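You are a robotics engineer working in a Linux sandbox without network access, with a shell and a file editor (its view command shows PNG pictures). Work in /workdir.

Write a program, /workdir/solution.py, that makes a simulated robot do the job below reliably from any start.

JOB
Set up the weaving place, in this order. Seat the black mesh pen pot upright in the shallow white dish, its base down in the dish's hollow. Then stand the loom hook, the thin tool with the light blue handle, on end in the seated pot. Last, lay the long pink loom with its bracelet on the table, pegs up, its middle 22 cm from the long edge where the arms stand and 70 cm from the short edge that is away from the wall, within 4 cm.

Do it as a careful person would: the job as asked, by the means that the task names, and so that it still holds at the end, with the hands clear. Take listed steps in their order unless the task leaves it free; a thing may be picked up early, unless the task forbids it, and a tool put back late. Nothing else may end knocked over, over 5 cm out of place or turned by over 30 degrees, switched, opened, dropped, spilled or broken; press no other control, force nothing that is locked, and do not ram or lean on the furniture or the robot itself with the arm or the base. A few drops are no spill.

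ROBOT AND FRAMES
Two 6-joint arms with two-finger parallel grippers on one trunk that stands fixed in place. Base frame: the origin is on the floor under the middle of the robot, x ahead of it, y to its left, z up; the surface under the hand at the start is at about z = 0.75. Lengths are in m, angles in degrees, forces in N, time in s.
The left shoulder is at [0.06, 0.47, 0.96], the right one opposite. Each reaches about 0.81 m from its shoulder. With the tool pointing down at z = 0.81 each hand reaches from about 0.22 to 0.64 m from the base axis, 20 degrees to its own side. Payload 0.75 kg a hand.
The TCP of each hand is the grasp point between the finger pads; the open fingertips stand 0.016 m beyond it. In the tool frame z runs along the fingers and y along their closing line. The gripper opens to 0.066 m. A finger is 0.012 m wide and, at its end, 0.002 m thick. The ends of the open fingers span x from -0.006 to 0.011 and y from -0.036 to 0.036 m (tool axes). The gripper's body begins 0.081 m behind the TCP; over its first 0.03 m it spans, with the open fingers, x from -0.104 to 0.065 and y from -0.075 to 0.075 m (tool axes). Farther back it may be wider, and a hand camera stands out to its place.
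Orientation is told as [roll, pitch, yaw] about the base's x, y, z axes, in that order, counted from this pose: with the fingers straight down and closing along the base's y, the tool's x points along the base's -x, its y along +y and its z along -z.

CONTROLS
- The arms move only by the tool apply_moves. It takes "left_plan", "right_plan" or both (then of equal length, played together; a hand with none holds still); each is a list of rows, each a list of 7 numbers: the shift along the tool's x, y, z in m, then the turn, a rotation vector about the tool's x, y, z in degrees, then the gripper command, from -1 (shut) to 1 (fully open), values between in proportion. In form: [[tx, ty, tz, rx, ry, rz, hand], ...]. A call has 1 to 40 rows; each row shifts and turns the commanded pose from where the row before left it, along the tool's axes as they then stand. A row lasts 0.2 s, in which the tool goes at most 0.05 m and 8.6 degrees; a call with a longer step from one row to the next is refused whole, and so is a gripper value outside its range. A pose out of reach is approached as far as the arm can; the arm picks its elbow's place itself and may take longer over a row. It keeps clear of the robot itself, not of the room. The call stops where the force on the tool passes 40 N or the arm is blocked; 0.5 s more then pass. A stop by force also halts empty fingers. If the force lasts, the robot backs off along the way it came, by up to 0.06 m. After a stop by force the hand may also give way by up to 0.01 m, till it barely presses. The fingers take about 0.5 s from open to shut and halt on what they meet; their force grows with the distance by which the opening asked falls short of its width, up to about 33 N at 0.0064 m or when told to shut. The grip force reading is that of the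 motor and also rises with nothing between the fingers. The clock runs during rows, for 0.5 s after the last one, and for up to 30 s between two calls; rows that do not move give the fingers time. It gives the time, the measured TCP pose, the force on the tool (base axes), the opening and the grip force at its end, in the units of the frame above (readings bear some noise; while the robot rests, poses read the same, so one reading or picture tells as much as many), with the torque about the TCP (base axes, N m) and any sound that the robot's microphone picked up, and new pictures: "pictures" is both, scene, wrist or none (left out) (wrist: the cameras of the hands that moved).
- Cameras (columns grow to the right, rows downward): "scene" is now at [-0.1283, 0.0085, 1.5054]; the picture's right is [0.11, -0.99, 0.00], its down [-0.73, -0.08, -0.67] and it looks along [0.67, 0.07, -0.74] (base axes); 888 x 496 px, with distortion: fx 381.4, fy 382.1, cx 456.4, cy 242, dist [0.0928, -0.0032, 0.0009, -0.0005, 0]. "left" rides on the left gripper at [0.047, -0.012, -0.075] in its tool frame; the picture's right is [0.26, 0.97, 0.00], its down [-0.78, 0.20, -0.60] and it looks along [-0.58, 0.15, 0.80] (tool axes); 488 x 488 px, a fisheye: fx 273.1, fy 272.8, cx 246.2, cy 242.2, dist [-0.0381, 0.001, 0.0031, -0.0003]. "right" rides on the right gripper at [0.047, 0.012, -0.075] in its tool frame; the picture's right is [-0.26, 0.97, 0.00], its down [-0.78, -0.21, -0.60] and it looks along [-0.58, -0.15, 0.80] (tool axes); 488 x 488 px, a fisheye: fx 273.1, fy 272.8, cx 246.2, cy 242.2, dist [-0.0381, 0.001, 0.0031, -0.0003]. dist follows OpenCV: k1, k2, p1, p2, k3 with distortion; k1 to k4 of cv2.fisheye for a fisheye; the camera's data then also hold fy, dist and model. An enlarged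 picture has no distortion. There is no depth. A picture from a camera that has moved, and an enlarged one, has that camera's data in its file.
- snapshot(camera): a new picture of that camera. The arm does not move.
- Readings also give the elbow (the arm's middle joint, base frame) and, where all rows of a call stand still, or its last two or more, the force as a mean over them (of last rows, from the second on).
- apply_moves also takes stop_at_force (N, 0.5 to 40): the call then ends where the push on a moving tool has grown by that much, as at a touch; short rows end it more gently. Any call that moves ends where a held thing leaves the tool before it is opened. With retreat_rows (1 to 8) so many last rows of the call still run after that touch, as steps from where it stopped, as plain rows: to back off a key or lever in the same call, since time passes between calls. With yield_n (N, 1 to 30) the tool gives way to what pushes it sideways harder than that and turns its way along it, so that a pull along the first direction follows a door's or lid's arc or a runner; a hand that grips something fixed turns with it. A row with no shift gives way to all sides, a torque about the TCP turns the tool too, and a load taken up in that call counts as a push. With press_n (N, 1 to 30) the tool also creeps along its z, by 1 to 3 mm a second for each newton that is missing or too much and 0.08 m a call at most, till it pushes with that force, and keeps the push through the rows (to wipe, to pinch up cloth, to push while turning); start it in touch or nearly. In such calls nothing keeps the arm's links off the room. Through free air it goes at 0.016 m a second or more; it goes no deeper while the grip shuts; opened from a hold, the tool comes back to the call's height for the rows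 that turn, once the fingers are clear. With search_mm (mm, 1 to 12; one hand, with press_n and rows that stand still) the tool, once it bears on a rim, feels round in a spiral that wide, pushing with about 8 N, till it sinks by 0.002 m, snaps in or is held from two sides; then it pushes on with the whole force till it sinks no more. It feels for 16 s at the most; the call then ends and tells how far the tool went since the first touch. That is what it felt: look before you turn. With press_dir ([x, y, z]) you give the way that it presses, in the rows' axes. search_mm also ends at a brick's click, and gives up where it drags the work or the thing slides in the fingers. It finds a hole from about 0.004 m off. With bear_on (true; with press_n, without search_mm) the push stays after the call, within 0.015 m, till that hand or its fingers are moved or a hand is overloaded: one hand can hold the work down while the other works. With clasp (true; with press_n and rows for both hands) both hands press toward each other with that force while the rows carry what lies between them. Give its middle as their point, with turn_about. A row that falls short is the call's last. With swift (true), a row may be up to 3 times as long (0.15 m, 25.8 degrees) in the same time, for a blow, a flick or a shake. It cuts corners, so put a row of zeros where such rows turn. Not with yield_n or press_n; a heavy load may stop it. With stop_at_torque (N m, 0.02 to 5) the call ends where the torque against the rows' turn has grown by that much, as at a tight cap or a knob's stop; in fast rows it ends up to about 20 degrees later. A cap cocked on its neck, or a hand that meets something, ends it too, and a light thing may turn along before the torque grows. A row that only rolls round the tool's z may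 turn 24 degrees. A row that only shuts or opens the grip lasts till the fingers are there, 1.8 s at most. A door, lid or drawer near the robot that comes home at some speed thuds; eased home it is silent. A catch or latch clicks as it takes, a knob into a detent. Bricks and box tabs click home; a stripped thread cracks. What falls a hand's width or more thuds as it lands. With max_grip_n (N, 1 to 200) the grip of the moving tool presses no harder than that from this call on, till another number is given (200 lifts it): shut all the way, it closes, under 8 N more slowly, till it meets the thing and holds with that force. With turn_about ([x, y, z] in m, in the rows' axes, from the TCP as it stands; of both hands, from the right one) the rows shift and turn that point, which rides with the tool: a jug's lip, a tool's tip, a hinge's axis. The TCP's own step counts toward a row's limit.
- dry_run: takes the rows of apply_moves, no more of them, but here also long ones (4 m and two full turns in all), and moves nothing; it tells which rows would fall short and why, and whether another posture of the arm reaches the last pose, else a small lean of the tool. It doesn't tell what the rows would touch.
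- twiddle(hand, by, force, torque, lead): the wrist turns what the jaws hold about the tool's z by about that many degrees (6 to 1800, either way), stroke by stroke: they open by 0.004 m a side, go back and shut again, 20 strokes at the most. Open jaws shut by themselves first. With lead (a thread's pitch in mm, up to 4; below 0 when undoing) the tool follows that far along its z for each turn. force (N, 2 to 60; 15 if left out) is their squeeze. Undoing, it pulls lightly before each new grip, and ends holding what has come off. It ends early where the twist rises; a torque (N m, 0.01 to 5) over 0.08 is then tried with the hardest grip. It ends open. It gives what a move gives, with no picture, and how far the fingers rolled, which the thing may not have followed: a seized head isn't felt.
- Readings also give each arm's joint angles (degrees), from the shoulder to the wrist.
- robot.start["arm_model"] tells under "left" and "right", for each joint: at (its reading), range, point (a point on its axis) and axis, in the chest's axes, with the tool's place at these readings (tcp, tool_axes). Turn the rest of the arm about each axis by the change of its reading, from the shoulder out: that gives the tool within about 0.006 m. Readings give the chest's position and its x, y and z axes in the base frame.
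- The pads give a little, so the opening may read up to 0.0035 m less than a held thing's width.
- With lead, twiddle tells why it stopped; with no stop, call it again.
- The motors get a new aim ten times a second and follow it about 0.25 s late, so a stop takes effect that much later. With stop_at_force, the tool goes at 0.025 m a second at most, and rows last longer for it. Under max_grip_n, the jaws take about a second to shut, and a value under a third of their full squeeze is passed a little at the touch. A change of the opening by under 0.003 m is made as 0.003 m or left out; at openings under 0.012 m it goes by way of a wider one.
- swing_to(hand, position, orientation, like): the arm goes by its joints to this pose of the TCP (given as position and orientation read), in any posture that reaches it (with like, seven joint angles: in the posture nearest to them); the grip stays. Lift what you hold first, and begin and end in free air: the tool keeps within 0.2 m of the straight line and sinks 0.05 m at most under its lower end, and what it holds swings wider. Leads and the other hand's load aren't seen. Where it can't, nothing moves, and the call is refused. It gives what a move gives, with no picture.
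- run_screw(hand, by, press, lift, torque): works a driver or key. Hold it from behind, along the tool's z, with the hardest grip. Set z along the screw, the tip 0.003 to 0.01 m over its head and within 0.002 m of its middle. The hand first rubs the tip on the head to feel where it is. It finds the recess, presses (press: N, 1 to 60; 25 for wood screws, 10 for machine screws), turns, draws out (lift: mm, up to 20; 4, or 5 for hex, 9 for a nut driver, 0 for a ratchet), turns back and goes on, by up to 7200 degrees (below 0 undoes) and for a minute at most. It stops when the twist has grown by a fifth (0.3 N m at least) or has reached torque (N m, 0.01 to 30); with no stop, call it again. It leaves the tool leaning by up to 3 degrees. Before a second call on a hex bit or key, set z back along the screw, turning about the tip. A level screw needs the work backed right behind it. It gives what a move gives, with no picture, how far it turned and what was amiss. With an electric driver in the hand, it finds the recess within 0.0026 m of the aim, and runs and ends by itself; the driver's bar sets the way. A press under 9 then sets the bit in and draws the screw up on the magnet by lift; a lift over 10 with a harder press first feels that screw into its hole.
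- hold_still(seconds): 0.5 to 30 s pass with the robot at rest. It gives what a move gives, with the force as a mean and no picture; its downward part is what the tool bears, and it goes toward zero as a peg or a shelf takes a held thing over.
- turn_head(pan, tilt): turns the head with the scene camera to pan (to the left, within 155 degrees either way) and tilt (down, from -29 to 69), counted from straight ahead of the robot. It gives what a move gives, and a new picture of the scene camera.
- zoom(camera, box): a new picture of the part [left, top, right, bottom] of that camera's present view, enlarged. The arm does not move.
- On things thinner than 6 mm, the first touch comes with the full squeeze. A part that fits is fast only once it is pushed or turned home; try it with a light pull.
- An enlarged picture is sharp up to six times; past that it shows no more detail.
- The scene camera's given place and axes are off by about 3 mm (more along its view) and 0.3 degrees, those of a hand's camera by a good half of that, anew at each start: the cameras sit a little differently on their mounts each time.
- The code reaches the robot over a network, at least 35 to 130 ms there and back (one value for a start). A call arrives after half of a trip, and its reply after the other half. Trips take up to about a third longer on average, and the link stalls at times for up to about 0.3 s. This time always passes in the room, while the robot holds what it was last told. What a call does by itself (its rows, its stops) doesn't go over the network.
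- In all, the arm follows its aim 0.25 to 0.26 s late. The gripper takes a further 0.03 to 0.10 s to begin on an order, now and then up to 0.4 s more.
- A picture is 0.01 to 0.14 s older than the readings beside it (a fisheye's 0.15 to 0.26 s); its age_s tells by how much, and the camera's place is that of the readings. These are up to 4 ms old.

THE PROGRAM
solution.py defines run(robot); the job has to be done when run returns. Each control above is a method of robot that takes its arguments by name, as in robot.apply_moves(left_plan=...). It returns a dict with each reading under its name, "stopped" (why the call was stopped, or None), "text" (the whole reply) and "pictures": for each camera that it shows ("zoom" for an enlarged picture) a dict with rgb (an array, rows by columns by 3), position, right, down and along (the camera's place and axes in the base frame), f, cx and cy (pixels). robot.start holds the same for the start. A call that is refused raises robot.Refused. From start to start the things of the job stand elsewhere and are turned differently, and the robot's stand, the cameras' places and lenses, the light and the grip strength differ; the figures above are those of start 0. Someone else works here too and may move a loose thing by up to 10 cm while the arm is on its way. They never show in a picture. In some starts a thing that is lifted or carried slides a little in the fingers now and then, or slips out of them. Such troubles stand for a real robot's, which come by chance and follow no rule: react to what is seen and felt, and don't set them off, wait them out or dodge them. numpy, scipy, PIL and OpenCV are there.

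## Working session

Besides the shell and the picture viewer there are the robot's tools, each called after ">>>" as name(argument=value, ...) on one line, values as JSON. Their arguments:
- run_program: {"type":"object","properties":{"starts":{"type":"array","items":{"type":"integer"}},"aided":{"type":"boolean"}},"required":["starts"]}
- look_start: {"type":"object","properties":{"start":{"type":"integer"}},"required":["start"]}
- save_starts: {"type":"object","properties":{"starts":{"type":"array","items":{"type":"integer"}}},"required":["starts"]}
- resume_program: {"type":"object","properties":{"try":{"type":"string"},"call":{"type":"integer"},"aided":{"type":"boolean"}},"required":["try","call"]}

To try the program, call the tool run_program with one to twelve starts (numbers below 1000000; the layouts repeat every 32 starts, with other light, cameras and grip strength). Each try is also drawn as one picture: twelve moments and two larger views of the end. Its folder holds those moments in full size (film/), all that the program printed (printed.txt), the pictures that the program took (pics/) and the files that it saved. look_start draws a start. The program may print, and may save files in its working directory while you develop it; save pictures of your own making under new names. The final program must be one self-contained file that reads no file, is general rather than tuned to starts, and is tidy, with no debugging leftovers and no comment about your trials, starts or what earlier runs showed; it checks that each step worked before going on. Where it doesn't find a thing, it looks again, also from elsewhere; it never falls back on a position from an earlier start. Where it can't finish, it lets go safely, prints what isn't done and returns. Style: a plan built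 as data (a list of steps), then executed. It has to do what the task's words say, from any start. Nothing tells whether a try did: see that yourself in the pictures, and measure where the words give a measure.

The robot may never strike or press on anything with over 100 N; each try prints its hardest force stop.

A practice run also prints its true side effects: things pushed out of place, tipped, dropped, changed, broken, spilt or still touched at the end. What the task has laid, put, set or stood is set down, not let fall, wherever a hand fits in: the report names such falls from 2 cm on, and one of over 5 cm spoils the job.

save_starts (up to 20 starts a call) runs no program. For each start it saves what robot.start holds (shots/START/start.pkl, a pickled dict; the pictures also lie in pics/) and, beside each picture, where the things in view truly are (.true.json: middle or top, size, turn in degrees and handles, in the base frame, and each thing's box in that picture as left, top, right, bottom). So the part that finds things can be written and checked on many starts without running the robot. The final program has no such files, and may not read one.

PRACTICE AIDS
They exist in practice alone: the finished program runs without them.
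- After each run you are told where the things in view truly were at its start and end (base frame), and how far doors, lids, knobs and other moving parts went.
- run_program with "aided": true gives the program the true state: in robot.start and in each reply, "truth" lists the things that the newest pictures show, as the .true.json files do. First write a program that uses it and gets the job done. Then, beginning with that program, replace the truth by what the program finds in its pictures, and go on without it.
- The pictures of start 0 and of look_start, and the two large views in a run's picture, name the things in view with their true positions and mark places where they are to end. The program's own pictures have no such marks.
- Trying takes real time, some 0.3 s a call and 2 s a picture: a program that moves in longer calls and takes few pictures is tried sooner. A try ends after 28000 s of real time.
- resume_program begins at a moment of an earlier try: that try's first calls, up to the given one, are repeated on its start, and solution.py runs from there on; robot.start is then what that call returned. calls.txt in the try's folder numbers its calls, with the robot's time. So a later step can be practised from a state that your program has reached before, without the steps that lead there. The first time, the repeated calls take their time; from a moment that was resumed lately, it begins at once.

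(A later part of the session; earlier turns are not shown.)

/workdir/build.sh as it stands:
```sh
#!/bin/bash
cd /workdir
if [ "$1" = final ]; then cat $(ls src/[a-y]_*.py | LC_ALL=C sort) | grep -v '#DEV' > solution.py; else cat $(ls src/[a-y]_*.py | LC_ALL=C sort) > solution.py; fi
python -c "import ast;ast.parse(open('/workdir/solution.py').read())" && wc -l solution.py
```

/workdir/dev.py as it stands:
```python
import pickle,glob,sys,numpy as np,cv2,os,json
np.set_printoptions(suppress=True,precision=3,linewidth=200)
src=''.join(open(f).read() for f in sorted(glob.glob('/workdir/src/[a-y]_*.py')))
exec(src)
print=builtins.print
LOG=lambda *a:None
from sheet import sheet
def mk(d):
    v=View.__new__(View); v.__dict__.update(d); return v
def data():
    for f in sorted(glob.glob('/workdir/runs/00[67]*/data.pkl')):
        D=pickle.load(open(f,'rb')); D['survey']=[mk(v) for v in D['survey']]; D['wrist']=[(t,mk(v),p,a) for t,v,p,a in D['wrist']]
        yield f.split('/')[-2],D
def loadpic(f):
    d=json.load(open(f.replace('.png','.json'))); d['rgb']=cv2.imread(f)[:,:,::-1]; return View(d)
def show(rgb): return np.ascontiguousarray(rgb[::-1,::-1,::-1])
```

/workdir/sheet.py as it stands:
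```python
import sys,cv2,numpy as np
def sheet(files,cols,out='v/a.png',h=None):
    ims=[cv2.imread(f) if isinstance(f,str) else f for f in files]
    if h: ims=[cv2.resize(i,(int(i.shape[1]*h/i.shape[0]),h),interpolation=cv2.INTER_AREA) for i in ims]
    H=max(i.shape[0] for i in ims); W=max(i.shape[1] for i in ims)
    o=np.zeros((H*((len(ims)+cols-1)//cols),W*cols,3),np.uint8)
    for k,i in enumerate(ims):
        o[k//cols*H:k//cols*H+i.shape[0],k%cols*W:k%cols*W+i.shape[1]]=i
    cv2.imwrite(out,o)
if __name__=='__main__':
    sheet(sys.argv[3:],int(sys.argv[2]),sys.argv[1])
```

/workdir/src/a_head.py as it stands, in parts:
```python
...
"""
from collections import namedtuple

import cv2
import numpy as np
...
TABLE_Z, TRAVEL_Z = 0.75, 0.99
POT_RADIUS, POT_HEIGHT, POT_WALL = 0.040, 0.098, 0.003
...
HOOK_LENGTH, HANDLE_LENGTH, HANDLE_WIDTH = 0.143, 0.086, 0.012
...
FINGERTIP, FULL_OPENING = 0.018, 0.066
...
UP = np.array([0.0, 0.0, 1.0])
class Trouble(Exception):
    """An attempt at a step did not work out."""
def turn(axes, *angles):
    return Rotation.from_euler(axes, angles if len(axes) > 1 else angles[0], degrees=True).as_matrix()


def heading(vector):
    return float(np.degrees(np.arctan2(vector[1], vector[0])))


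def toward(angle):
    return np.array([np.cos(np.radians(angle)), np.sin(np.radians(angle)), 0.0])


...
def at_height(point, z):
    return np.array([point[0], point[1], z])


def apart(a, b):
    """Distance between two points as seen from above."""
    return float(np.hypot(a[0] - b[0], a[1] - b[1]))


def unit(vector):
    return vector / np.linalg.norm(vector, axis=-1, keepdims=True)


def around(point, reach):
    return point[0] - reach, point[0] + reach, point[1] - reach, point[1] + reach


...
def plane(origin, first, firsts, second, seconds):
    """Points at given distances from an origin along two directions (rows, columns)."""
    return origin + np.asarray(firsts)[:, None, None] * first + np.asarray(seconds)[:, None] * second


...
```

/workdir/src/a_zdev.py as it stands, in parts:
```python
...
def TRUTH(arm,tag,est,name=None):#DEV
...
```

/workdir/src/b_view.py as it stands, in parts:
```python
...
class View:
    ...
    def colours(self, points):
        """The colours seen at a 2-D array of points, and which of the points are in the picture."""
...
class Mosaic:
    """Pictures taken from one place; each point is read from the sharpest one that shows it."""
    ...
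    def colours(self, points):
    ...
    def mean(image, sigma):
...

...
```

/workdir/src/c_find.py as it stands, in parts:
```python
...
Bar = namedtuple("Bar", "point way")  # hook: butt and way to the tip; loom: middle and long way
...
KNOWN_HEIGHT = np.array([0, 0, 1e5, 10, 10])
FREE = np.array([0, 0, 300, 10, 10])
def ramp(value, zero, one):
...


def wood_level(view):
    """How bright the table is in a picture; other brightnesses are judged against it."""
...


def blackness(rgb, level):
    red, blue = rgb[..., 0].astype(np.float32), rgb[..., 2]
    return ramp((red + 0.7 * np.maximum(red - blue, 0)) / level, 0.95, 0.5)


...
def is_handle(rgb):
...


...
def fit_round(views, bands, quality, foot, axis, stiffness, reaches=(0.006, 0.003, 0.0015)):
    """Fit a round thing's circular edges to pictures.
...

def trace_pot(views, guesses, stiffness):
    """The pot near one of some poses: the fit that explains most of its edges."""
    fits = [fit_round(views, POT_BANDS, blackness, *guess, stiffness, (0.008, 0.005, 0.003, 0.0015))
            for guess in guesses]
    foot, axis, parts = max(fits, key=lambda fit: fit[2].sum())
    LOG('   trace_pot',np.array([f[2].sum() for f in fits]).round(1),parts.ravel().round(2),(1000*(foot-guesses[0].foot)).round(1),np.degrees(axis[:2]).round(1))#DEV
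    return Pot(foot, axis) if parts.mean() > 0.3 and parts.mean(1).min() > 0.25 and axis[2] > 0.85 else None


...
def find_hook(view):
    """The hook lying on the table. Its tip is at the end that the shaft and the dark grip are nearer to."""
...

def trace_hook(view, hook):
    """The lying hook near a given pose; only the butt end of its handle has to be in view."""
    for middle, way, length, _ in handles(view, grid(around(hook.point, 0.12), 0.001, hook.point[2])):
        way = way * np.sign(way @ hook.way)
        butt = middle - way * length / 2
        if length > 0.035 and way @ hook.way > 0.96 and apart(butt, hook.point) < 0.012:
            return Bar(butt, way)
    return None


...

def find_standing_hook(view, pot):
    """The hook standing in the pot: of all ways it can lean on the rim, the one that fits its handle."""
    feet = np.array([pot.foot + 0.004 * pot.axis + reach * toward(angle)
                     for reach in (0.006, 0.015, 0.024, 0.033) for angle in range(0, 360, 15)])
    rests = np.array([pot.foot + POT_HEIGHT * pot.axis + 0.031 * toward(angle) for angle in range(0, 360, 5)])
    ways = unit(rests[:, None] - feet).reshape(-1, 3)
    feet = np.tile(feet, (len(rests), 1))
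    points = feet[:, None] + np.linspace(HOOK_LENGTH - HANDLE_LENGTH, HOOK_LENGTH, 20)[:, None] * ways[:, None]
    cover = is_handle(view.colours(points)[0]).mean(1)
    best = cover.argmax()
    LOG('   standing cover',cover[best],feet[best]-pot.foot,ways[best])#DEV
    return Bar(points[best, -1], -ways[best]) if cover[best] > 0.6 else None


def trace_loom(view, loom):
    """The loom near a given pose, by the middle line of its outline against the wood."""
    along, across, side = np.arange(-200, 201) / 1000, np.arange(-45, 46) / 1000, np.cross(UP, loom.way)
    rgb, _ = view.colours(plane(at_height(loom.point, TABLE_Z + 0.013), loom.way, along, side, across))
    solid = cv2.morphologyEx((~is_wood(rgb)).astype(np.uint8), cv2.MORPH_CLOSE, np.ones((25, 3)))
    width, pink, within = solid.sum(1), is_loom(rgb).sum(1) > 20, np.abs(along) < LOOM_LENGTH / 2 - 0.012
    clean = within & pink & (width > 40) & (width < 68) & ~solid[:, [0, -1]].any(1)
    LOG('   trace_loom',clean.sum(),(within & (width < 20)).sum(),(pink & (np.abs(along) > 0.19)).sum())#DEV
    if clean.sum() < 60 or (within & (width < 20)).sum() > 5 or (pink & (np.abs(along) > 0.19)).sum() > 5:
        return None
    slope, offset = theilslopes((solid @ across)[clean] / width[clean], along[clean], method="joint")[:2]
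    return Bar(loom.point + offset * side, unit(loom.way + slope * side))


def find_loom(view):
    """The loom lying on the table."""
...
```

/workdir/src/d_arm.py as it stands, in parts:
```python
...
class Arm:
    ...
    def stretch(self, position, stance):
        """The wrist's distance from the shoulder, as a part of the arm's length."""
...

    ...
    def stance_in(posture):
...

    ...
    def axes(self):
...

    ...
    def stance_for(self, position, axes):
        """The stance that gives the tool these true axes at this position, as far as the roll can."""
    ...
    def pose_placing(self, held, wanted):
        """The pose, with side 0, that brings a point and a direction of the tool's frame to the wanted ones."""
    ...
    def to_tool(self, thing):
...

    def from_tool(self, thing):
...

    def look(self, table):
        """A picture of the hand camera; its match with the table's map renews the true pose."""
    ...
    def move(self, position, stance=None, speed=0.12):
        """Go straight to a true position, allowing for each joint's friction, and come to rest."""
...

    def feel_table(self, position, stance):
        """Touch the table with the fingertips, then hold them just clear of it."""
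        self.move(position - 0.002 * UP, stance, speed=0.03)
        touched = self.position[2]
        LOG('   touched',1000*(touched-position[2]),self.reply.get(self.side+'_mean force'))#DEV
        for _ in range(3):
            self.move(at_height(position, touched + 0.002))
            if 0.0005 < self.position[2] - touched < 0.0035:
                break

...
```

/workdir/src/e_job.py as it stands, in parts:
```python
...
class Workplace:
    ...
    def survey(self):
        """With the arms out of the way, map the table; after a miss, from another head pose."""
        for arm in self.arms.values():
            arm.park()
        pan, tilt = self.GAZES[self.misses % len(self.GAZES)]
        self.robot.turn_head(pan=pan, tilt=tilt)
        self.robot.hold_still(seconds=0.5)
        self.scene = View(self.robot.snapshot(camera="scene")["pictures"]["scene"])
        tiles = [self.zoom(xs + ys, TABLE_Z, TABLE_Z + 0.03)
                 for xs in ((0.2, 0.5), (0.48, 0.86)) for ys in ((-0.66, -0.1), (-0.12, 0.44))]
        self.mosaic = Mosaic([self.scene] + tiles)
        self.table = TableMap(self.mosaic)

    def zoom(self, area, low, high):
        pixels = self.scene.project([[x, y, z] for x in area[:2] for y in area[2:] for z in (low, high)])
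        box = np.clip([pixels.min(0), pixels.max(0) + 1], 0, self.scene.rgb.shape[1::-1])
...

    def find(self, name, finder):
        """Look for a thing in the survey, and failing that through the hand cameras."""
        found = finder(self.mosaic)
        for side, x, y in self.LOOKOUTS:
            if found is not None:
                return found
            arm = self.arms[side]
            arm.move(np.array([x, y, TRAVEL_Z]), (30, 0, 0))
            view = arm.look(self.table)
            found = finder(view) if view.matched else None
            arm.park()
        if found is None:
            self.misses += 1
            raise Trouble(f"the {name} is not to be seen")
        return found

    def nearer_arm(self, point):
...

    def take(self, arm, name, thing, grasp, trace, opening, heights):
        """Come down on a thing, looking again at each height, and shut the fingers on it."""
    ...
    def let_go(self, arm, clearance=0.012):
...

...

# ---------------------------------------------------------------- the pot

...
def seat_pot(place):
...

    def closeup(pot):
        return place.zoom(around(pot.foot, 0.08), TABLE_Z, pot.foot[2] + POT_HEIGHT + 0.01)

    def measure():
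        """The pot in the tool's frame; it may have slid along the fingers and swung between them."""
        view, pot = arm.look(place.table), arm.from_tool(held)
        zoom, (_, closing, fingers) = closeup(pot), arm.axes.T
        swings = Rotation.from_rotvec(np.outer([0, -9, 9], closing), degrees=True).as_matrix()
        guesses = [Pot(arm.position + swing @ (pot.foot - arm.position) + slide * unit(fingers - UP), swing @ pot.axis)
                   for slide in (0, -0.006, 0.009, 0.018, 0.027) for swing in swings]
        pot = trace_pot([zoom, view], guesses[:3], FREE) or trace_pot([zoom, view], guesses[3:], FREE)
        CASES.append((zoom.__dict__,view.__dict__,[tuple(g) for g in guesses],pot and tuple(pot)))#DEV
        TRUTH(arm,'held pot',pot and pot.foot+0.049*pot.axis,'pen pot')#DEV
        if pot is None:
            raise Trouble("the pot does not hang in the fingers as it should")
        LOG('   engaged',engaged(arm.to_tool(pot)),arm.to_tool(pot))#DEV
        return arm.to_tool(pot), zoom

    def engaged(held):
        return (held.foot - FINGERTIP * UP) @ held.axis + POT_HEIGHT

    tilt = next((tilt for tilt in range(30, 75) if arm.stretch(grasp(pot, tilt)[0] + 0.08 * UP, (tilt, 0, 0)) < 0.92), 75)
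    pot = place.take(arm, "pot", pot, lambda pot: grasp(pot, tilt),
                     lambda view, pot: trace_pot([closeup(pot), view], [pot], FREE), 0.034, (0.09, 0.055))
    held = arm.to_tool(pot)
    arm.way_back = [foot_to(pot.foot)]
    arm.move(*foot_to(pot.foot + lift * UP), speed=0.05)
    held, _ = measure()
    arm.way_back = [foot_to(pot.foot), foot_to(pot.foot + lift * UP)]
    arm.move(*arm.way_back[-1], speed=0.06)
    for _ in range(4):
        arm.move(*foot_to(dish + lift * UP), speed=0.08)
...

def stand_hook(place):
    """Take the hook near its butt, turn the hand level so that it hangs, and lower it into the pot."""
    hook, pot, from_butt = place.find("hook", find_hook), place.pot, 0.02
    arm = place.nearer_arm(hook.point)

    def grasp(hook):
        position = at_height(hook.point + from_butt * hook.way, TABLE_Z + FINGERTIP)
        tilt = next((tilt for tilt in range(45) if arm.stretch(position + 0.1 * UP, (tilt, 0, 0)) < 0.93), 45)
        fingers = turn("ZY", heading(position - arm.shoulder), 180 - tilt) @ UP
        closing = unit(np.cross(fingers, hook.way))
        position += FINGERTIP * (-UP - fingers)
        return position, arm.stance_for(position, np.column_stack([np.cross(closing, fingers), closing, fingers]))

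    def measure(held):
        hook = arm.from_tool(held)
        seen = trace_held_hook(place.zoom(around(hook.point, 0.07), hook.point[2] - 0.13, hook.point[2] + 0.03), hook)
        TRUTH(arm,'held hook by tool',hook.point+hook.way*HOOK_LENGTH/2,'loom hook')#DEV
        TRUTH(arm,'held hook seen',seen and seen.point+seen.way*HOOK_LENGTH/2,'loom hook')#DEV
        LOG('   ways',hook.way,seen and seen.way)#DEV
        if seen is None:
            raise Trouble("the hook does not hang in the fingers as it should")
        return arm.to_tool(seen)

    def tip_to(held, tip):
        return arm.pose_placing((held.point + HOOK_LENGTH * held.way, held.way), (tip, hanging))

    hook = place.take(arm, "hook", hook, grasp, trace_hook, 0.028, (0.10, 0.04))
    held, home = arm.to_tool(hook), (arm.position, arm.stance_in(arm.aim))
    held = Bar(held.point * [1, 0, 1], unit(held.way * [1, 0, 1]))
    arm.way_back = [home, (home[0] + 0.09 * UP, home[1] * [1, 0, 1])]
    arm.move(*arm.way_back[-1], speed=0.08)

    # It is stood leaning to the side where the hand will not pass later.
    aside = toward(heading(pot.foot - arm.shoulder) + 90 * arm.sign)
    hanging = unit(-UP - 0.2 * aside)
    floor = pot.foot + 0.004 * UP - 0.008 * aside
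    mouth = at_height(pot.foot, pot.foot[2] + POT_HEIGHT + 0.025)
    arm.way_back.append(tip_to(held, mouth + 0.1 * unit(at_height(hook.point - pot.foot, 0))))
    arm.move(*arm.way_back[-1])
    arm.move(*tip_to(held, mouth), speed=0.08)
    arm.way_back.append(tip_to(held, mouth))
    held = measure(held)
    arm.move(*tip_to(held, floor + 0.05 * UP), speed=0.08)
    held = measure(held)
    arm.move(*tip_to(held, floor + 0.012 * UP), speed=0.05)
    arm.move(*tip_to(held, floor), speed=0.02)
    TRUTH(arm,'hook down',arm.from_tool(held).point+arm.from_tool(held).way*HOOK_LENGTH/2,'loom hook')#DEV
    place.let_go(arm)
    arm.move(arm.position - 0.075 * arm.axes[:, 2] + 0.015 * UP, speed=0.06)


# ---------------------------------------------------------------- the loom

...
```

```bash
cd /workdir && cat > t11.py <<'EOF'
from dev import *
import glob
ims=[]
for r in sys.argv[1:]:
  for z,w,g,res in pickle.load(open(f'runs/{r}/cases.pkl','rb')):
    vs=[mk(z),mk(w)]
    foot,axis,parts=fit_round(vs,POT_BANDS,blackness,*g[0],FREE,(0.008,0.005,0.003,0.0015))
    print(r,parts.ravel().round(2),parts.sum().round(2),[wood_level(v) for v in vs],res is not None)
    if res is None and len(ims)<4:
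        for v in vs:
            ims.append(v.rgb[:,:,::-1].copy()); ims.append(np.repeat((255*blackness(v.rgb,wood_level(v))).astype(np.uint8)[...,None],3,2))
sheet(ims[:4],4,'v/a.png',h=480)
EOF
python t11.py 012_start8
```

```text
012_start8 [0.51 0.5  0.74 0.35 0.33 0.5 ] 2.93 [187.0, 161.0] True
012_start8 [0.31 0.29 0.47 0.32 0.28 0.29] 1.96 [194.0, 215.0] True
012_start8 [0.31 0.25 0.21 0.29 0.32 0.35] 1.72 [194.0, 194.0] False
012_start8 [0.56 0.57 0.78 0.42 0.21 0.57] 3.1 [186.0, 170.0] True
012_start8 [0.32 0.28 0.47 0.32 0.25 0.28] 1.92 [194.0, 200.0] True
012_start8 [0.32 0.26 0.25 0.32 0.26 0.29] 1.71 [194.0, 200.0] False
012_start8 [0.57 0.53 0.72 0.39 0.4  0.61] 3.22 [186.0, 167.0] True
012_start8 [0.36 0.26 0.42 0.35 0.25 0.38] 2.01 [195.0, 202.0] True
012_start8 [0.28 0.24 0.4  0.33 0.35 0.31] 1.9 [194.0, 189.0] True
```

View /workdir/v/a.png

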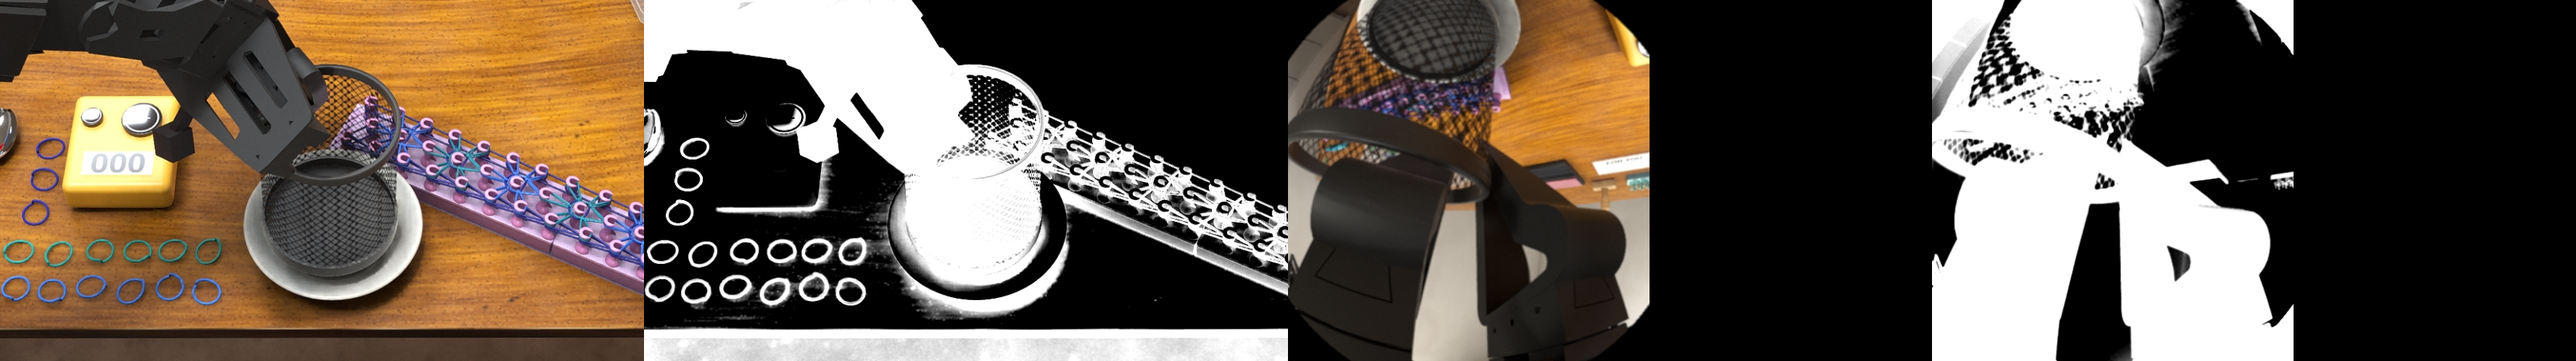

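```bash
cd /workdir && nproc && cat > t12.py <<'EOF'
from dev import *
import dev
from multiprocessing import Pool
cases=[(r,c) for r in sorted(glob.glob('runs/01[12]*/cases.pkl')) for c in pickle.load(open(r,'rb'))]
def mkq(hi,lo,k):
    def q(rgb,level):
        red, blue = rgb[..., 0].astype(np.float32), rgb[..., 2]
        return ramp(np.log((red + k * np.maximum(red - blue, 0)+4) / level), np.log(hi), np.log(lo))
    return q
Q={'old':blackness,'a':mkq(1.0,0.3,0.7),'b':mkq(1.0,0.2,0.7),'c':mkq(0.9,0.35,0.7),'d':mkq(1.1,0.25,1.2),'e':mkq(0.8,0.25,0.7)}
def job(a):
    n,i=a; z,w,g,res=cases[i][1]; vs=[mk(z),mk(w)]
    g0=res if res is not None else g[0]
    f0=fit_round(vs,POT_BANDS,Q[n],*g0,FREE,(0.008,0.005,0.003,0.0015))
    fs=[fit_round(vs,POT_BANDS,Q[n],*g[k],FREE,(0.008,0.005,0.003,0.0015)) for k in (0,7,9,11,12,14)]
    wrong=[f[2].sum() for f in fs if np.linalg.norm(f[0]-f0[0])>0.005]
    return f0[2].sum(),max(wrong+[0]),np.mean([np.linalg.norm(f[0]-f0[0])<0.002 for f in fs]),f0[2].sum(1).min()
with Pool() as p:
  for n in Q:
    R=np.array(p.map(job,[(n,i) for i in range(len(cases))]))
    print(n,len(R),'right',np.sort(R[:,0])[:6].round(2),R[:,0].mean().round(2),'wrong',np.sort(R[:,1])[-5:].round(2),'conv',R[:,2].mean().round(2),'minview',np.sort(R[:,3])[:3].round(2))
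EOF
OMP_NUM_THREADS=1 timeout 570 python t12.py
```

```text
2
old 54 right [1.71 1.72 1.9  1.93 1.97 2.04] 2.66 wrong [1.57 1.58 1.6  1.61 1.69] conv 0.36 minview [0.76 0.82 0.83]
a 54 right [1.86 1.94 1.99 2.07 2.1  2.11] 2.56 wrong [1.67 1.69 1.75 2.17 2.22] conv 0.39 minview [0.75 0.76 0.79]
b 54 right [1.69 1.74 1.74 1.75 1.85 1.9 ] 2.31 wrong [1.51 1.53 1.58 1.62 1.72] conv 0.43 minview [0.68 0.69 0.75]
c 54 right [1.99 2.03 2.15 2.15 2.17 2.19] 2.6 wrong [1.65 1.78 2.08 2.14 2.24] conv 0.38 minview [0.72 0.79 0.82]
d 54 right [1.75 1.86 1.86 1.92 1.92 1.99] 2.41 wrong [1.47 1.49 1.54 1.57 1.57] conv 0.42 minview [0.72 0.82 0.83]
e 54 right [1.71 1.86 1.92 1.96 1.96 1.97] 2.32 wrong [1.49 1.54 1.67 1.72 1.99] conv 0.39 minview [0.76 0.78 0.78]
```

```bash
cd /workdir && python - <<'EOF'
def sub(f,a,b,n=1):
    s=open(f).read(); assert s.count(a)>=1,(f,a); open(f,'w').write(s.replace(a,b) if n==0 else s.replace(a,b,n))
def between(f,a,b,new):
    s=open(f).read(); i=s.index(a); j=s.index(b,i); open(f,'w').write(s[:i]+new+s[j:])
c='src/c_find.py'; d='src/d_arm.py'; e='src/e_job.py'
sub(c,"return ramp((red + 0.7 * np.maximum(red - blue, 0)) / level, 0.95, 0.5)","return ramp(np.log((red + 1.2 * np.maximum(red - blue, 0) + 4) / level), 0.1, -1.4)")
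sub(c,"def trace_pot(views, guesses, stiffness):","def trace_pot(views, guesses, stiffness, least=0.33):")
sub(c,"parts.mean() > 0.3 and parts.mean(1).min() > 0.25 and axis","parts.mean() > least and axis")
sub(e,"trace_pot([zoom, view], guesses[:3], FREE) or trace_pot([zoom, view], guesses[3:], FREE)","trace_pot([zoom, view], guesses[:1], FREE) or trace_pot([zoom, view], guesses, FREE, 0.25)")
between(c,"def trace_hook(view, hook):","def find_standing_hook",'''def trace_hook(views, hook):
    """The hook near a given pose, wherever it is held or lies: the handle that two cameras agree on.

    Each line of sight that shows light blue has to meet the handle; hidden parts don't matter.
    """
    middle, span, radius = hook.point + hook.way * HANDLE_LENGTH / 2, np.arange(-0.12, 0.12, 0.0007), HANDLE_WIDTH / 2
    sights = []
    for view in views:
        ahead = unit(middle - view.position)
        across = unit(np.cross(ahead, [0.01, 0, 1]))
        points = plane(middle, across, span, np.cross(ahead, across), span)
        mask = cv2.morphologyEx(is_handle(view.colours(points)[0]).astype(np.uint8), cv2.MORPH_OPEN, np.ones((6, 6)))
        sights.append((view.position, unit(points[::2, ::2][mask[::2, ::2] > 0] - view.position)))

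    def passes(change):
        """For each camera: by how many mm its lines miss the handle, and where along it they pass."""
        way = unit(hook.way + change[3:])
        for eye, rays in sights:
            normals, offset = np.cross(way, rays), eye - middle - change[:3]
            sine = np.linalg.norm(normals, axis=1) + 1e-6
            along = (np.cross(offset, rays) * normals).sum(1) / sine ** 2
            beside = np.abs(normals @ offset) / sine - 0.75 * radius
            beyond = (np.abs(along) - HANDLE_LENGTH / 2) * sine - radius * np.abs(rays @ way)
            yield 1000 * np.hypot(np.maximum(beside, 0), np.maximum(beyond, 0)), along

    change, stiffness = np.zeros(6), np.array([100, 100, 100, 3, 3, 3])
    for scale in (12, 4, 1.5):
        change = least_squares(lambda c: np.concatenate([miss for miss, _ in passes(c)] + [c * stiffness]), change,
                               loss="cauchy", f_scale=scale, x_scale=1 / stiffness, max_nfev=40).x
    hits = [along[miss < 2.5] for miss, along in passes(change)]
    LOG('   trace_hook',[(len(h),len(s[1]),round(1000*np.ptp(h)) if len(h) else 0) for h,s in zip(hits,sights)],1000*change[:3],np.degrees(change[3:]))#DEV
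    if min(map(len, hits)) < 40 or np.ptp(np.concatenate(hits)) < 0.85 * HANDLE_LENGTH:
        return None
    way = unit(hook.way + change[3:])
    return Bar(middle + change[:3] - way * HANDLE_LENGTH / 2, way)


''')
between(e,"def stand_hook(place):","# ---------------------------------------------------------------- the loom",'''def stand_hook(place):
    """Take the hook near its butt, turn the hand level so that it hangs, and lower it into the pot.

    The level hand's own camera cannot see the table, so the other hand watches from the side.
    """
    hook, pot, from_butt = place.find("hook", find_hook), place.pot, 0.02
    arm = place.nearer_arm(hook.point)
    watcher, = (other for other in place.arms.values() if other is not arm)

    def grasp(hook):
        spot = hook.point + from_butt * hook.way
        tips = at_height(spot, TABLE_Z if spot[2] < TABLE_Z + HANDLE_WIDTH else spot[2] - HANDLE_WIDTH / 2)
        tilt = next((tilt for tilt in range(45) if arm.stretch(tips + 0.12 * UP, (tilt, 0, 0)) < 0.92), 45)
        fingers = turn("ZY", heading(tips - arm.shoulder), 180 - tilt) @ UP
        closing, position = unit(np.cross(fingers, hook.way)), tips - FINGERTIP * fingers
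        return position, arm.stance_for(position, np.column_stack([np.cross(closing, fingers), closing, fingers]))

    def measure():
        """The hook in the tool's frame; it may have slid or swung in the fingers."""
        hook, view = arm.from_tool(held), watcher.look(place.table)
        zoom = place.zoom(around(hook.point, 0.09), hook.point[2] - 0.12, hook.point[2] + 0.03)
        seen = trace_hook([zoom, view], hook)
        CASES.append((zoom.__dict__,view.__dict__,tuple(hook),seen and tuple(seen)))#DEV
        TRUTH(arm,'held hook seen',seen and seen.point+seen.way*HOOK_LENGTH/2,'loom hook')#DEV
        LOG('   ways',hook.way,seen and seen.way)#DEV
        if seen is None or seen.way[2] > -0.5:
            raise Trouble("the hook does not hang in the fingers as it should")
        return arm.to_tool(seen), view

    def tip_to(point):
        position, stance = arm.pose_placing((held.point + HOOK_LENGTH * held.way, held.way), (point, hanging))
        if not (25 < stance[0] < 110 and abs(stance[2]) < 50):
            raise Trouble("the hook has swung too far in the fingers")
        return position, stance

    def tip():
        hook = arm.from_tool(held)
        return hook.point + HOOK_LENGTH * hook.way

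    facing = heading(pot.foot - watcher.shoulder) - 40 * arm.sign
    post = at_height(pot.foot - 0.19 * toward(facing), TRAVEL_Z)
    watcher.grip = 1.0
    watcher.move(post, watcher.stance_for(post, turn("ZY", facing, 155)), speed=0.2)
    if not watcher.look(place.table).matched:
        raise Trouble("the hand camera does not recognise the table")

    hook = place.take(arm, "hook", hook, grasp, lambda view, hook: trace_hook([place.mosaic, view], hook),
                      0.028, (0.10, 0.05))
    TRUTH(arm,'hook taken',hook.point+hook.way*HOOK_LENGTH/2,'loom hook')#DEV
    held, home = arm.to_tool(hook), (arm.position, arm.stance_in(arm.aim))
    held = Bar(held.point * [1, 0, 1], unit(held.way * [1, 0, 1]))
    arm.way_back = [home]
    arm.carry(home[0] + 0.08 * UP, home[1] * [1, 0, 1], speed=0.08)

    # It is brought in from the middle of the table, and stood leaning away from there.
    aside = toward(heading(pot.foot - arm.shoulder) + 90 * arm.sign)
    hanging, mouth = unit(-UP - 0.2 * aside), POT_HEIGHT * UP
    position, stance = tip_to(pot.foot + mouth - 0.12 * aside)
    arm.carry(position - 0.05 * UP, stance * [0.6, 1, 1])
    arm.carry(*tip_to(pot.foot + mouth + 0.04 * UP - 0.06 * aside))
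    arm.carry(*tip_to(pot.foot + mouth + 0.04 * UP), speed=0.08)
    held, view = measure()
    pot = trace_pot([place.closeup(pot), view], [pot], KNOWN_HEIGHT, 0.25)
    if pot is None:
        raise Trouble("the pot is no longer where it was")
    for _ in range(3):
        arm.carry(*tip_to(pot.foot + mouth + 0.02 * UP), speed=0.08)
        held, _ = measure()
        if apart(tip(), pot.foot) < 0.015 and arm.from_tool(held).way @ hanging > 0.98:
            break
    else:
        raise Trouble("the hook did not get over the pot")
    floor = pot.foot + 0.004 * UP - 0.01 * aside
    arm.move(*tip_to(floor + 0.05 * UP), speed=0.08)
    held, _ = measure()
    arm.move(*tip_to(floor + 0.012 * UP), speed=0.05)
    arm.move(*tip_to(floor), speed=0.02)
    TRUTH(arm,'hook down',arm.from_tool(held).point+arm.from_tool(held).way*HOOK_LENGTH/2,'loom hook')#DEV
    place.let_go(arm)
    arm.move(arm.position - 0.075 * arm.axes[:, 2] + 0.015 * UP, speed=0.06)


''')
sub(e,'''    def closeup(pot):
        return place.zoom(around(pot.foot, 0.08), TABLE_Z, pot.foot[2] + POT_HEIGHT + 0.01)

''','')
sub(e,"zoom, (_, closing, fingers) = closeup(pot)","zoom, (_, closing, fingers) = place.closeup(pot)")
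sub(e,"trace_pot([closeup(pot), view], [pot], FREE)","trace_pot([place.closeup(pot), view], [pot], FREE)")
sub(e,'''    def find(self, name''','''    def closeup(self, pot):
        return self.zoom(around(pot.foot, 0.08), TABLE_Z, pot.foot[2] + POT_HEIGHT + 0.01)

    def find(self, name''')
between(e,"        for arm in self.arms.values():\n            while arm.holding","# ---------------------------------------------------------------- the pot",'''        for arm in self.arms.values():
            for pose in reversed(arm.way_back):
                for _ in range(3):
                    with suppress(Trouble, self.robot.Refused):
                        if arm.holding:
                            arm.move(*pose, speed=0.08)
                        break
            if arm.grip == -1:
                with suppress(Trouble, self.robot.Refused):
                    self.let_go(arm)


''')
sub('src/a_head.py','from collections import namedtuple\n','from collections import namedtuple\nfrom contextlib import suppress\n')
sub(d,'''    def feel_table(''','''    def carry(self, position, stance, speed=0.12):
        """Move with something in the fingers, and note the pose for the way back."""
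        self.move(position, stance, speed)
        self.way_back.append((position, stance))

    def feel_table(''')
EOF
./build.sh; cat t6.py | head -50
```

```text
1171 solution.py
from dev import *
import dev
dev.LOG=lambda *a:None
def mm(a): return np.round(1000*np.asarray(a),1)
for n,D in data():
    T=D['truth']; M=Mosaic(D['survey'])
    d=find_dish(M); off=d-T['dish']['top']; off[2]=0
    p=find_pot(M); h=find_hook(M); l=find_loom(M)
    fp=lambda p: None if p is None else (mm(p.foot-T['pen pot']['centre']+[0,0,.049]-off),np.degrees(p.axis[:2]).round(1))
    fh=lambda h: None if h is None else (mm(h.point+h.way*HOOK_LENGTH/2-T['loom hook']['centre']-off)[:2],round(wrap(heading(h.way)-T['loom hook']['yaw']),1))
    fl=lambda l: None if l is None else (mm(l.point-T['pink peg loom']['centre']-off)[:2],round(wrap(heading(l.way)-90-T['pink peg loom']['yaw'],180),1))
    print(n,mm(off),*[str(x).replace('array','') for x in (fp(p),fh(h),fl(l))])
    for t,v,pos,a in D['wrist']:
        r={'pot':lambda:fp(trace_pot([v,M],p,FREE)),'hook':lambda:fh(trace_hook(v,h)),'loom':lambda:fl(trace_loom(v,l))}[t]()
        print('     ',t,str(r).replace('array',''))
```

```bash
cd /workdir && sed -i 's/p=find_pot(M)/p=find_pot(M,d)/; s/trace_pot(\[v,M\],p,FREE)/trace_pot([v,M],[p],FREE)/; s/fh(trace_hook(v,h))/fh(trace_hook([M,v],h))/; s/T\[.loom hook.\]\[.centre.\]-off)\[:2\]/T["loom hook"]["centre"]-off)/' t6.py && time python t6.py 2>&1 | grep -v "loom (" | cut -c1-200
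```

```text
006_start1 [6.1 1.7 0. ] (([ 0.5, -0.3, -0. ]), ([0.5, 0.7])) (([ 3.6,  0.5, -0. ]), -1.1) (([1.6, 2. ]), -0.6)
      pot (([ 0.7,  1.6, -0.9]), ([ 0.8, -0.2]))
      pot (([0.1, 1.4, 0.4]), ([ 0.7, -0.3]))
      hook (([ 0.1, -2.5, -1. ]), -0.5)
      hook (([ 0. , -2.3, -0.6]), -0.5)
006_start4 [5.1 2.2 0. ] (([2.9, 0.5, 0. ]), ([ 0.3, -0.1])) (([ 1.2, -3. , -0. ]), 0.7) (([1.7, 1.9]), -0.5)
      pot (([1.9, 1.3, 0.5]), ([ 0.6, -0.5]))
      pot (([1.6, 1.2, 1.2]), ([ 0.5, -0.5]))
      hook (([-1.3, -3.3, -0.6]), 0.3)
      hook (([ 19.1,   2. , -21.3]), -24.1)
007_start14 [-0.5  2.1  0. ] (([-1., -0., -0.]), ([ 0.2, -0.1])) (([ 0.8,  2.1, -0. ]), 0.4) (([0.3, 2. ]), -0.5)
      pot (([-2.9, -1. ,  0.3]), ([1. , 0.6]))
      pot (([-2.7, -1.1,  0.1]), ([0.9, 0.6]))
      hook (([-1.4,  0.9, -1.7]), -0.1)
      hook (([-1.2,  0.9, -1.9]), 0.1)
      loom None
007_start20 [1.  1.6 0. ] (([ 0.7, -0.1, -0. ]), ([ 0.3, -0.1])) (([ 2.1, -0.1, -0. ]), 0.3) (([1.8, 2.5]), -0.4)
      pot (([-0.9, -1. ,  1.1]), ([0.8, 0.6]))
      pot (([-0.5, -0.9,  0.9]), ([0.6, 0.5]))
      hook (([-0.3, -1.7, -1.7]), 0.2)
      hook (([-0.4, -1.8, -1.3]), 0.2)
007_start25 [ 1.4 -1.1  0. ] (([-2.3,  1. , -0. ]), ([ 0.9, -0.4])) (([ 2.3,  2.5, -0. ]), 0.7) (([-0.1, -0.6]), -0.3)
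      pot (([-2.6,  1. ,  0.3]), ([ 0.9, -0.5]))
      pot (([-1.2,  1. , -0.3]), ([ 0.4, -0.3]))
      hook (([ 0.5,  0.9, -2.3]), 0.1)
      hook (([ 0.4,  1.2, -2. ]), 0.1)
007_start27 [-5.5 -1.2  0. ] (([-2.5, -0.2, -0. ]), ([ 1.2, -0.6])) (([-0.5,  0.9, -0. ]), -0.2) (([0.2, 2.4]), -0.5)
      pot (([-2.3,  0.2, -0.2]), ([ 1.1, -0.8]))
      pot (([-2.3,  0. , -0.2]), ([ 1.1, -0.7]))
      hook (([-2.3,  0.3, -0.4]), -0.7)
      hook (([-2.2,  0.1, -0.5]), -0.6)
007_start29 [-1.9 -0.2  0. ] (([-0.8,  0.2, -0. ]), ([ 0.5, -0.3])) (([ 1.5,  2.2, -0. ]), 0.4) (([2.1, 4.7]), -0.5)
      pot (([-1.7,  0.8,  0.1]), ([ 0.8, -0.7]))
      pot (([-1.2,  0.4, -0. ]), ([ 0.6, -0.3]))
      hook (([-1.2,  0.9, -0.5]), -0.1)
      hook (([-1.3,  1.2, -0.3]), -0.3)
real	0m31.352s
user	0m29.294s
sys	0m1.467s
```

```bash
cd /workdir && python - <<'EOF'
def sub(f,a,b,n=1):
    s=open(f).read(); assert s.count(a)>=1,(f,a); open(f,'w').write(s.replace(a,b) if n==0 else s.replace(a,b,n))
def between(f,a,b,new):
    s=open(f).read(); i=s.index(a); j=s.index(b,i); open(f,'w').write(s[:i]+new+s[j:])
c='src/c_find.py'
between(c,"    hits = [along[miss < 2.5]","def find_standing_hook",'''    way, middle = unit(hook.way + change[3:]), middle + change[:3]
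    LOG('   trace_hook',[((m<2.5).sum(),(m<12).sum(),len(m),round(1000*np.ptp(a[m<2.5])) if (m<2.5).any() else 0) for m,a in fits].__repr__().replace('np.int64',''),1000*change[:3],np.degrees(change[3:]))#DEV
    if any((miss < 2.5).sum() < max(40, 0.85 * (miss < 12).sum()) for miss, _ in fits) or middle[2] < TABLE_Z:
        return None
    if np.ptp(np.concatenate([along[miss < 2.5] for miss, along in fits])) < 0.85 * HANDLE_LENGTH:
        return None
    return Bar(middle - way * HANDLE_LENGTH / 2, way)


''')
sub(c,"    way, middle = unit(hook.way + change[3:]), middle + change[:3]\n","    fits = list(passes(change))\n    way, middle = unit(hook.way + change[3:]), middle + change[:3]\n")
EOF
cat > t13.py <<'EOF'
from dev import *
import dev
dev.LOG=print
ims=[]
for n,D in data():
    M=Mosaic(D['survey']); h=find_hook(M); l=find_loom(M)
    for t,v,pos,a in D['wrist']:
        if t=='hook': print(n,trace_hook([M,v],h) is not None)
        if t=='loom' and trace_loom(v,l) is None: ims.append(v.rgb[:,:,::-1].copy()); print(n,'loom None')
sheet(ims,4)
EOF
python t13.py | grep -v votes
```

```text
   trace_loom 167 0 0
   trace_hook [((460), (463), 463, 89), ((531), (533), 533, 88)] [-3.556 -2.656 -0.944] [ 0.039 -0.612 -0.209]
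006_start1 True
   trace_hook [((459), (463), 463, 89), ((539), (543), 543, 89)] [-3.612 -2.507 -0.579] [ 0.038 -0.612 -0.078]
006_start1 True
   trace_loom 136 0 0
   trace_loom 114 0 0
   trace_loom 156 0 0
   trace_hook [((494), (501), 501, 89), ((525), (525), 525, 88)] [-2.704 -0.306 -0.622] [ 0.417 -0.013  0.084]
006_start4 True
   trace_hook [((389), (497), 501, 71), ((75), (161), 161, 21)] [  6.851   9.795 -10.66 ] [ 21.371 -11.047 -20.771]
006_start4 False
   trace_loom 130 0 0
   trace_loom 123 0 0
   trace_loom 162 0 0
   trace_hook [((512), (514), 526, 87), ((537), (541), 550, 88)] [-1.961 -1.277 -1.741] [-0.451  0.056  0.095]
007_start14 True
   trace_hook [((514), (514), 526, 88), ((544), (548), 557, 90)] [-1.841 -1.268 -1.793] [-0.266  0.032 -0.142]
007_start14 True
   trace_loom 84 0 0
   trace_loom 53 0 0
007_start14 loom None
   trace_loom 157 0 0
   trace_hook [((500), (506), 515, 89), ((531), (533), 545, 88)] [-2.309 -1.594 -1.638] [-0.099  0.    -0.189]
007_start20 True
   trace_hook [((501), (506), 515, 89), ((550), (553), 577, 90)] [-2.43  -1.619 -1.218] [-0.121  0.    -0.205]
007_start20 True
   trace_loom 104 0 0
   trace_loom 109 0 0
   trace_loom 156 0 0
   trace_hook [((492), (497), 509, 87), ((501), (501), 501, 87)] [-1.464 -1.631 -2.303] [-0.668 -0.     0.021]
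007_start25 True
   trace_hook [((492), (497), 509, 87), ((525), (528), 546, 89)] [-1.588 -1.327 -1.953] [-0.685 -0.001 -0.049]
007_start25 True
   trace_loom 133 0 0
   trace_loom 120 0 0
   trace_loom 161 0 0
   trace_hook [((500), (502), 502, 85), ((525), (525), 525, 87)] [-2.04  -0.523 -0.434] [ 0.479 -0.22   0.056]
007_start27 True
   trace_hook [((500), (502), 502, 85), ((525), (527), 527, 88)] [-1.909 -0.656 -0.622] [ 0.381 -0.176  0.24 ]
007_start27 True
   trace_loom 113 0 0
   trace_loom 78 0 0
   trace_loom 158 0 0
   trace_hook [((485), (485), 506, 88), ((526), (527), 527, 87)] [-2.456 -1.351 -0.849] [-0.511  0.01   0.726]
007_start29 True
   trace_hook [((485), (485), 506, 88), ((543), (545), 563, 90)] [-2.399 -1.033 -0.782] [-0.715  0.019  0.957]
007_start29 True
   trace_loom 96 0 0
   trace_loom 71 0 0
```

View /workdir/v/a.png

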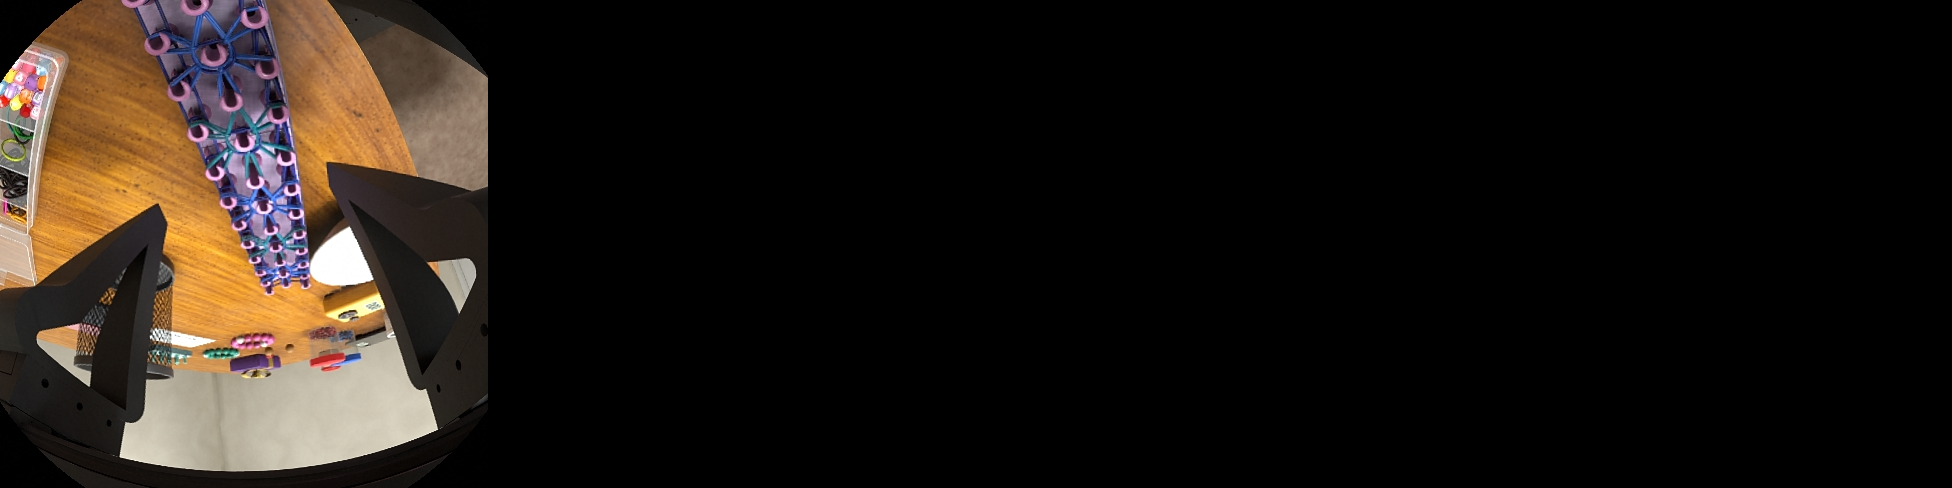

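```bash
cd /workdir && sed -i 's/if clean.sum() < 60 or/if clean.sum() < 30 or/' src/c_find.py && ./build.sh
```

```text
1173 solution.py
```

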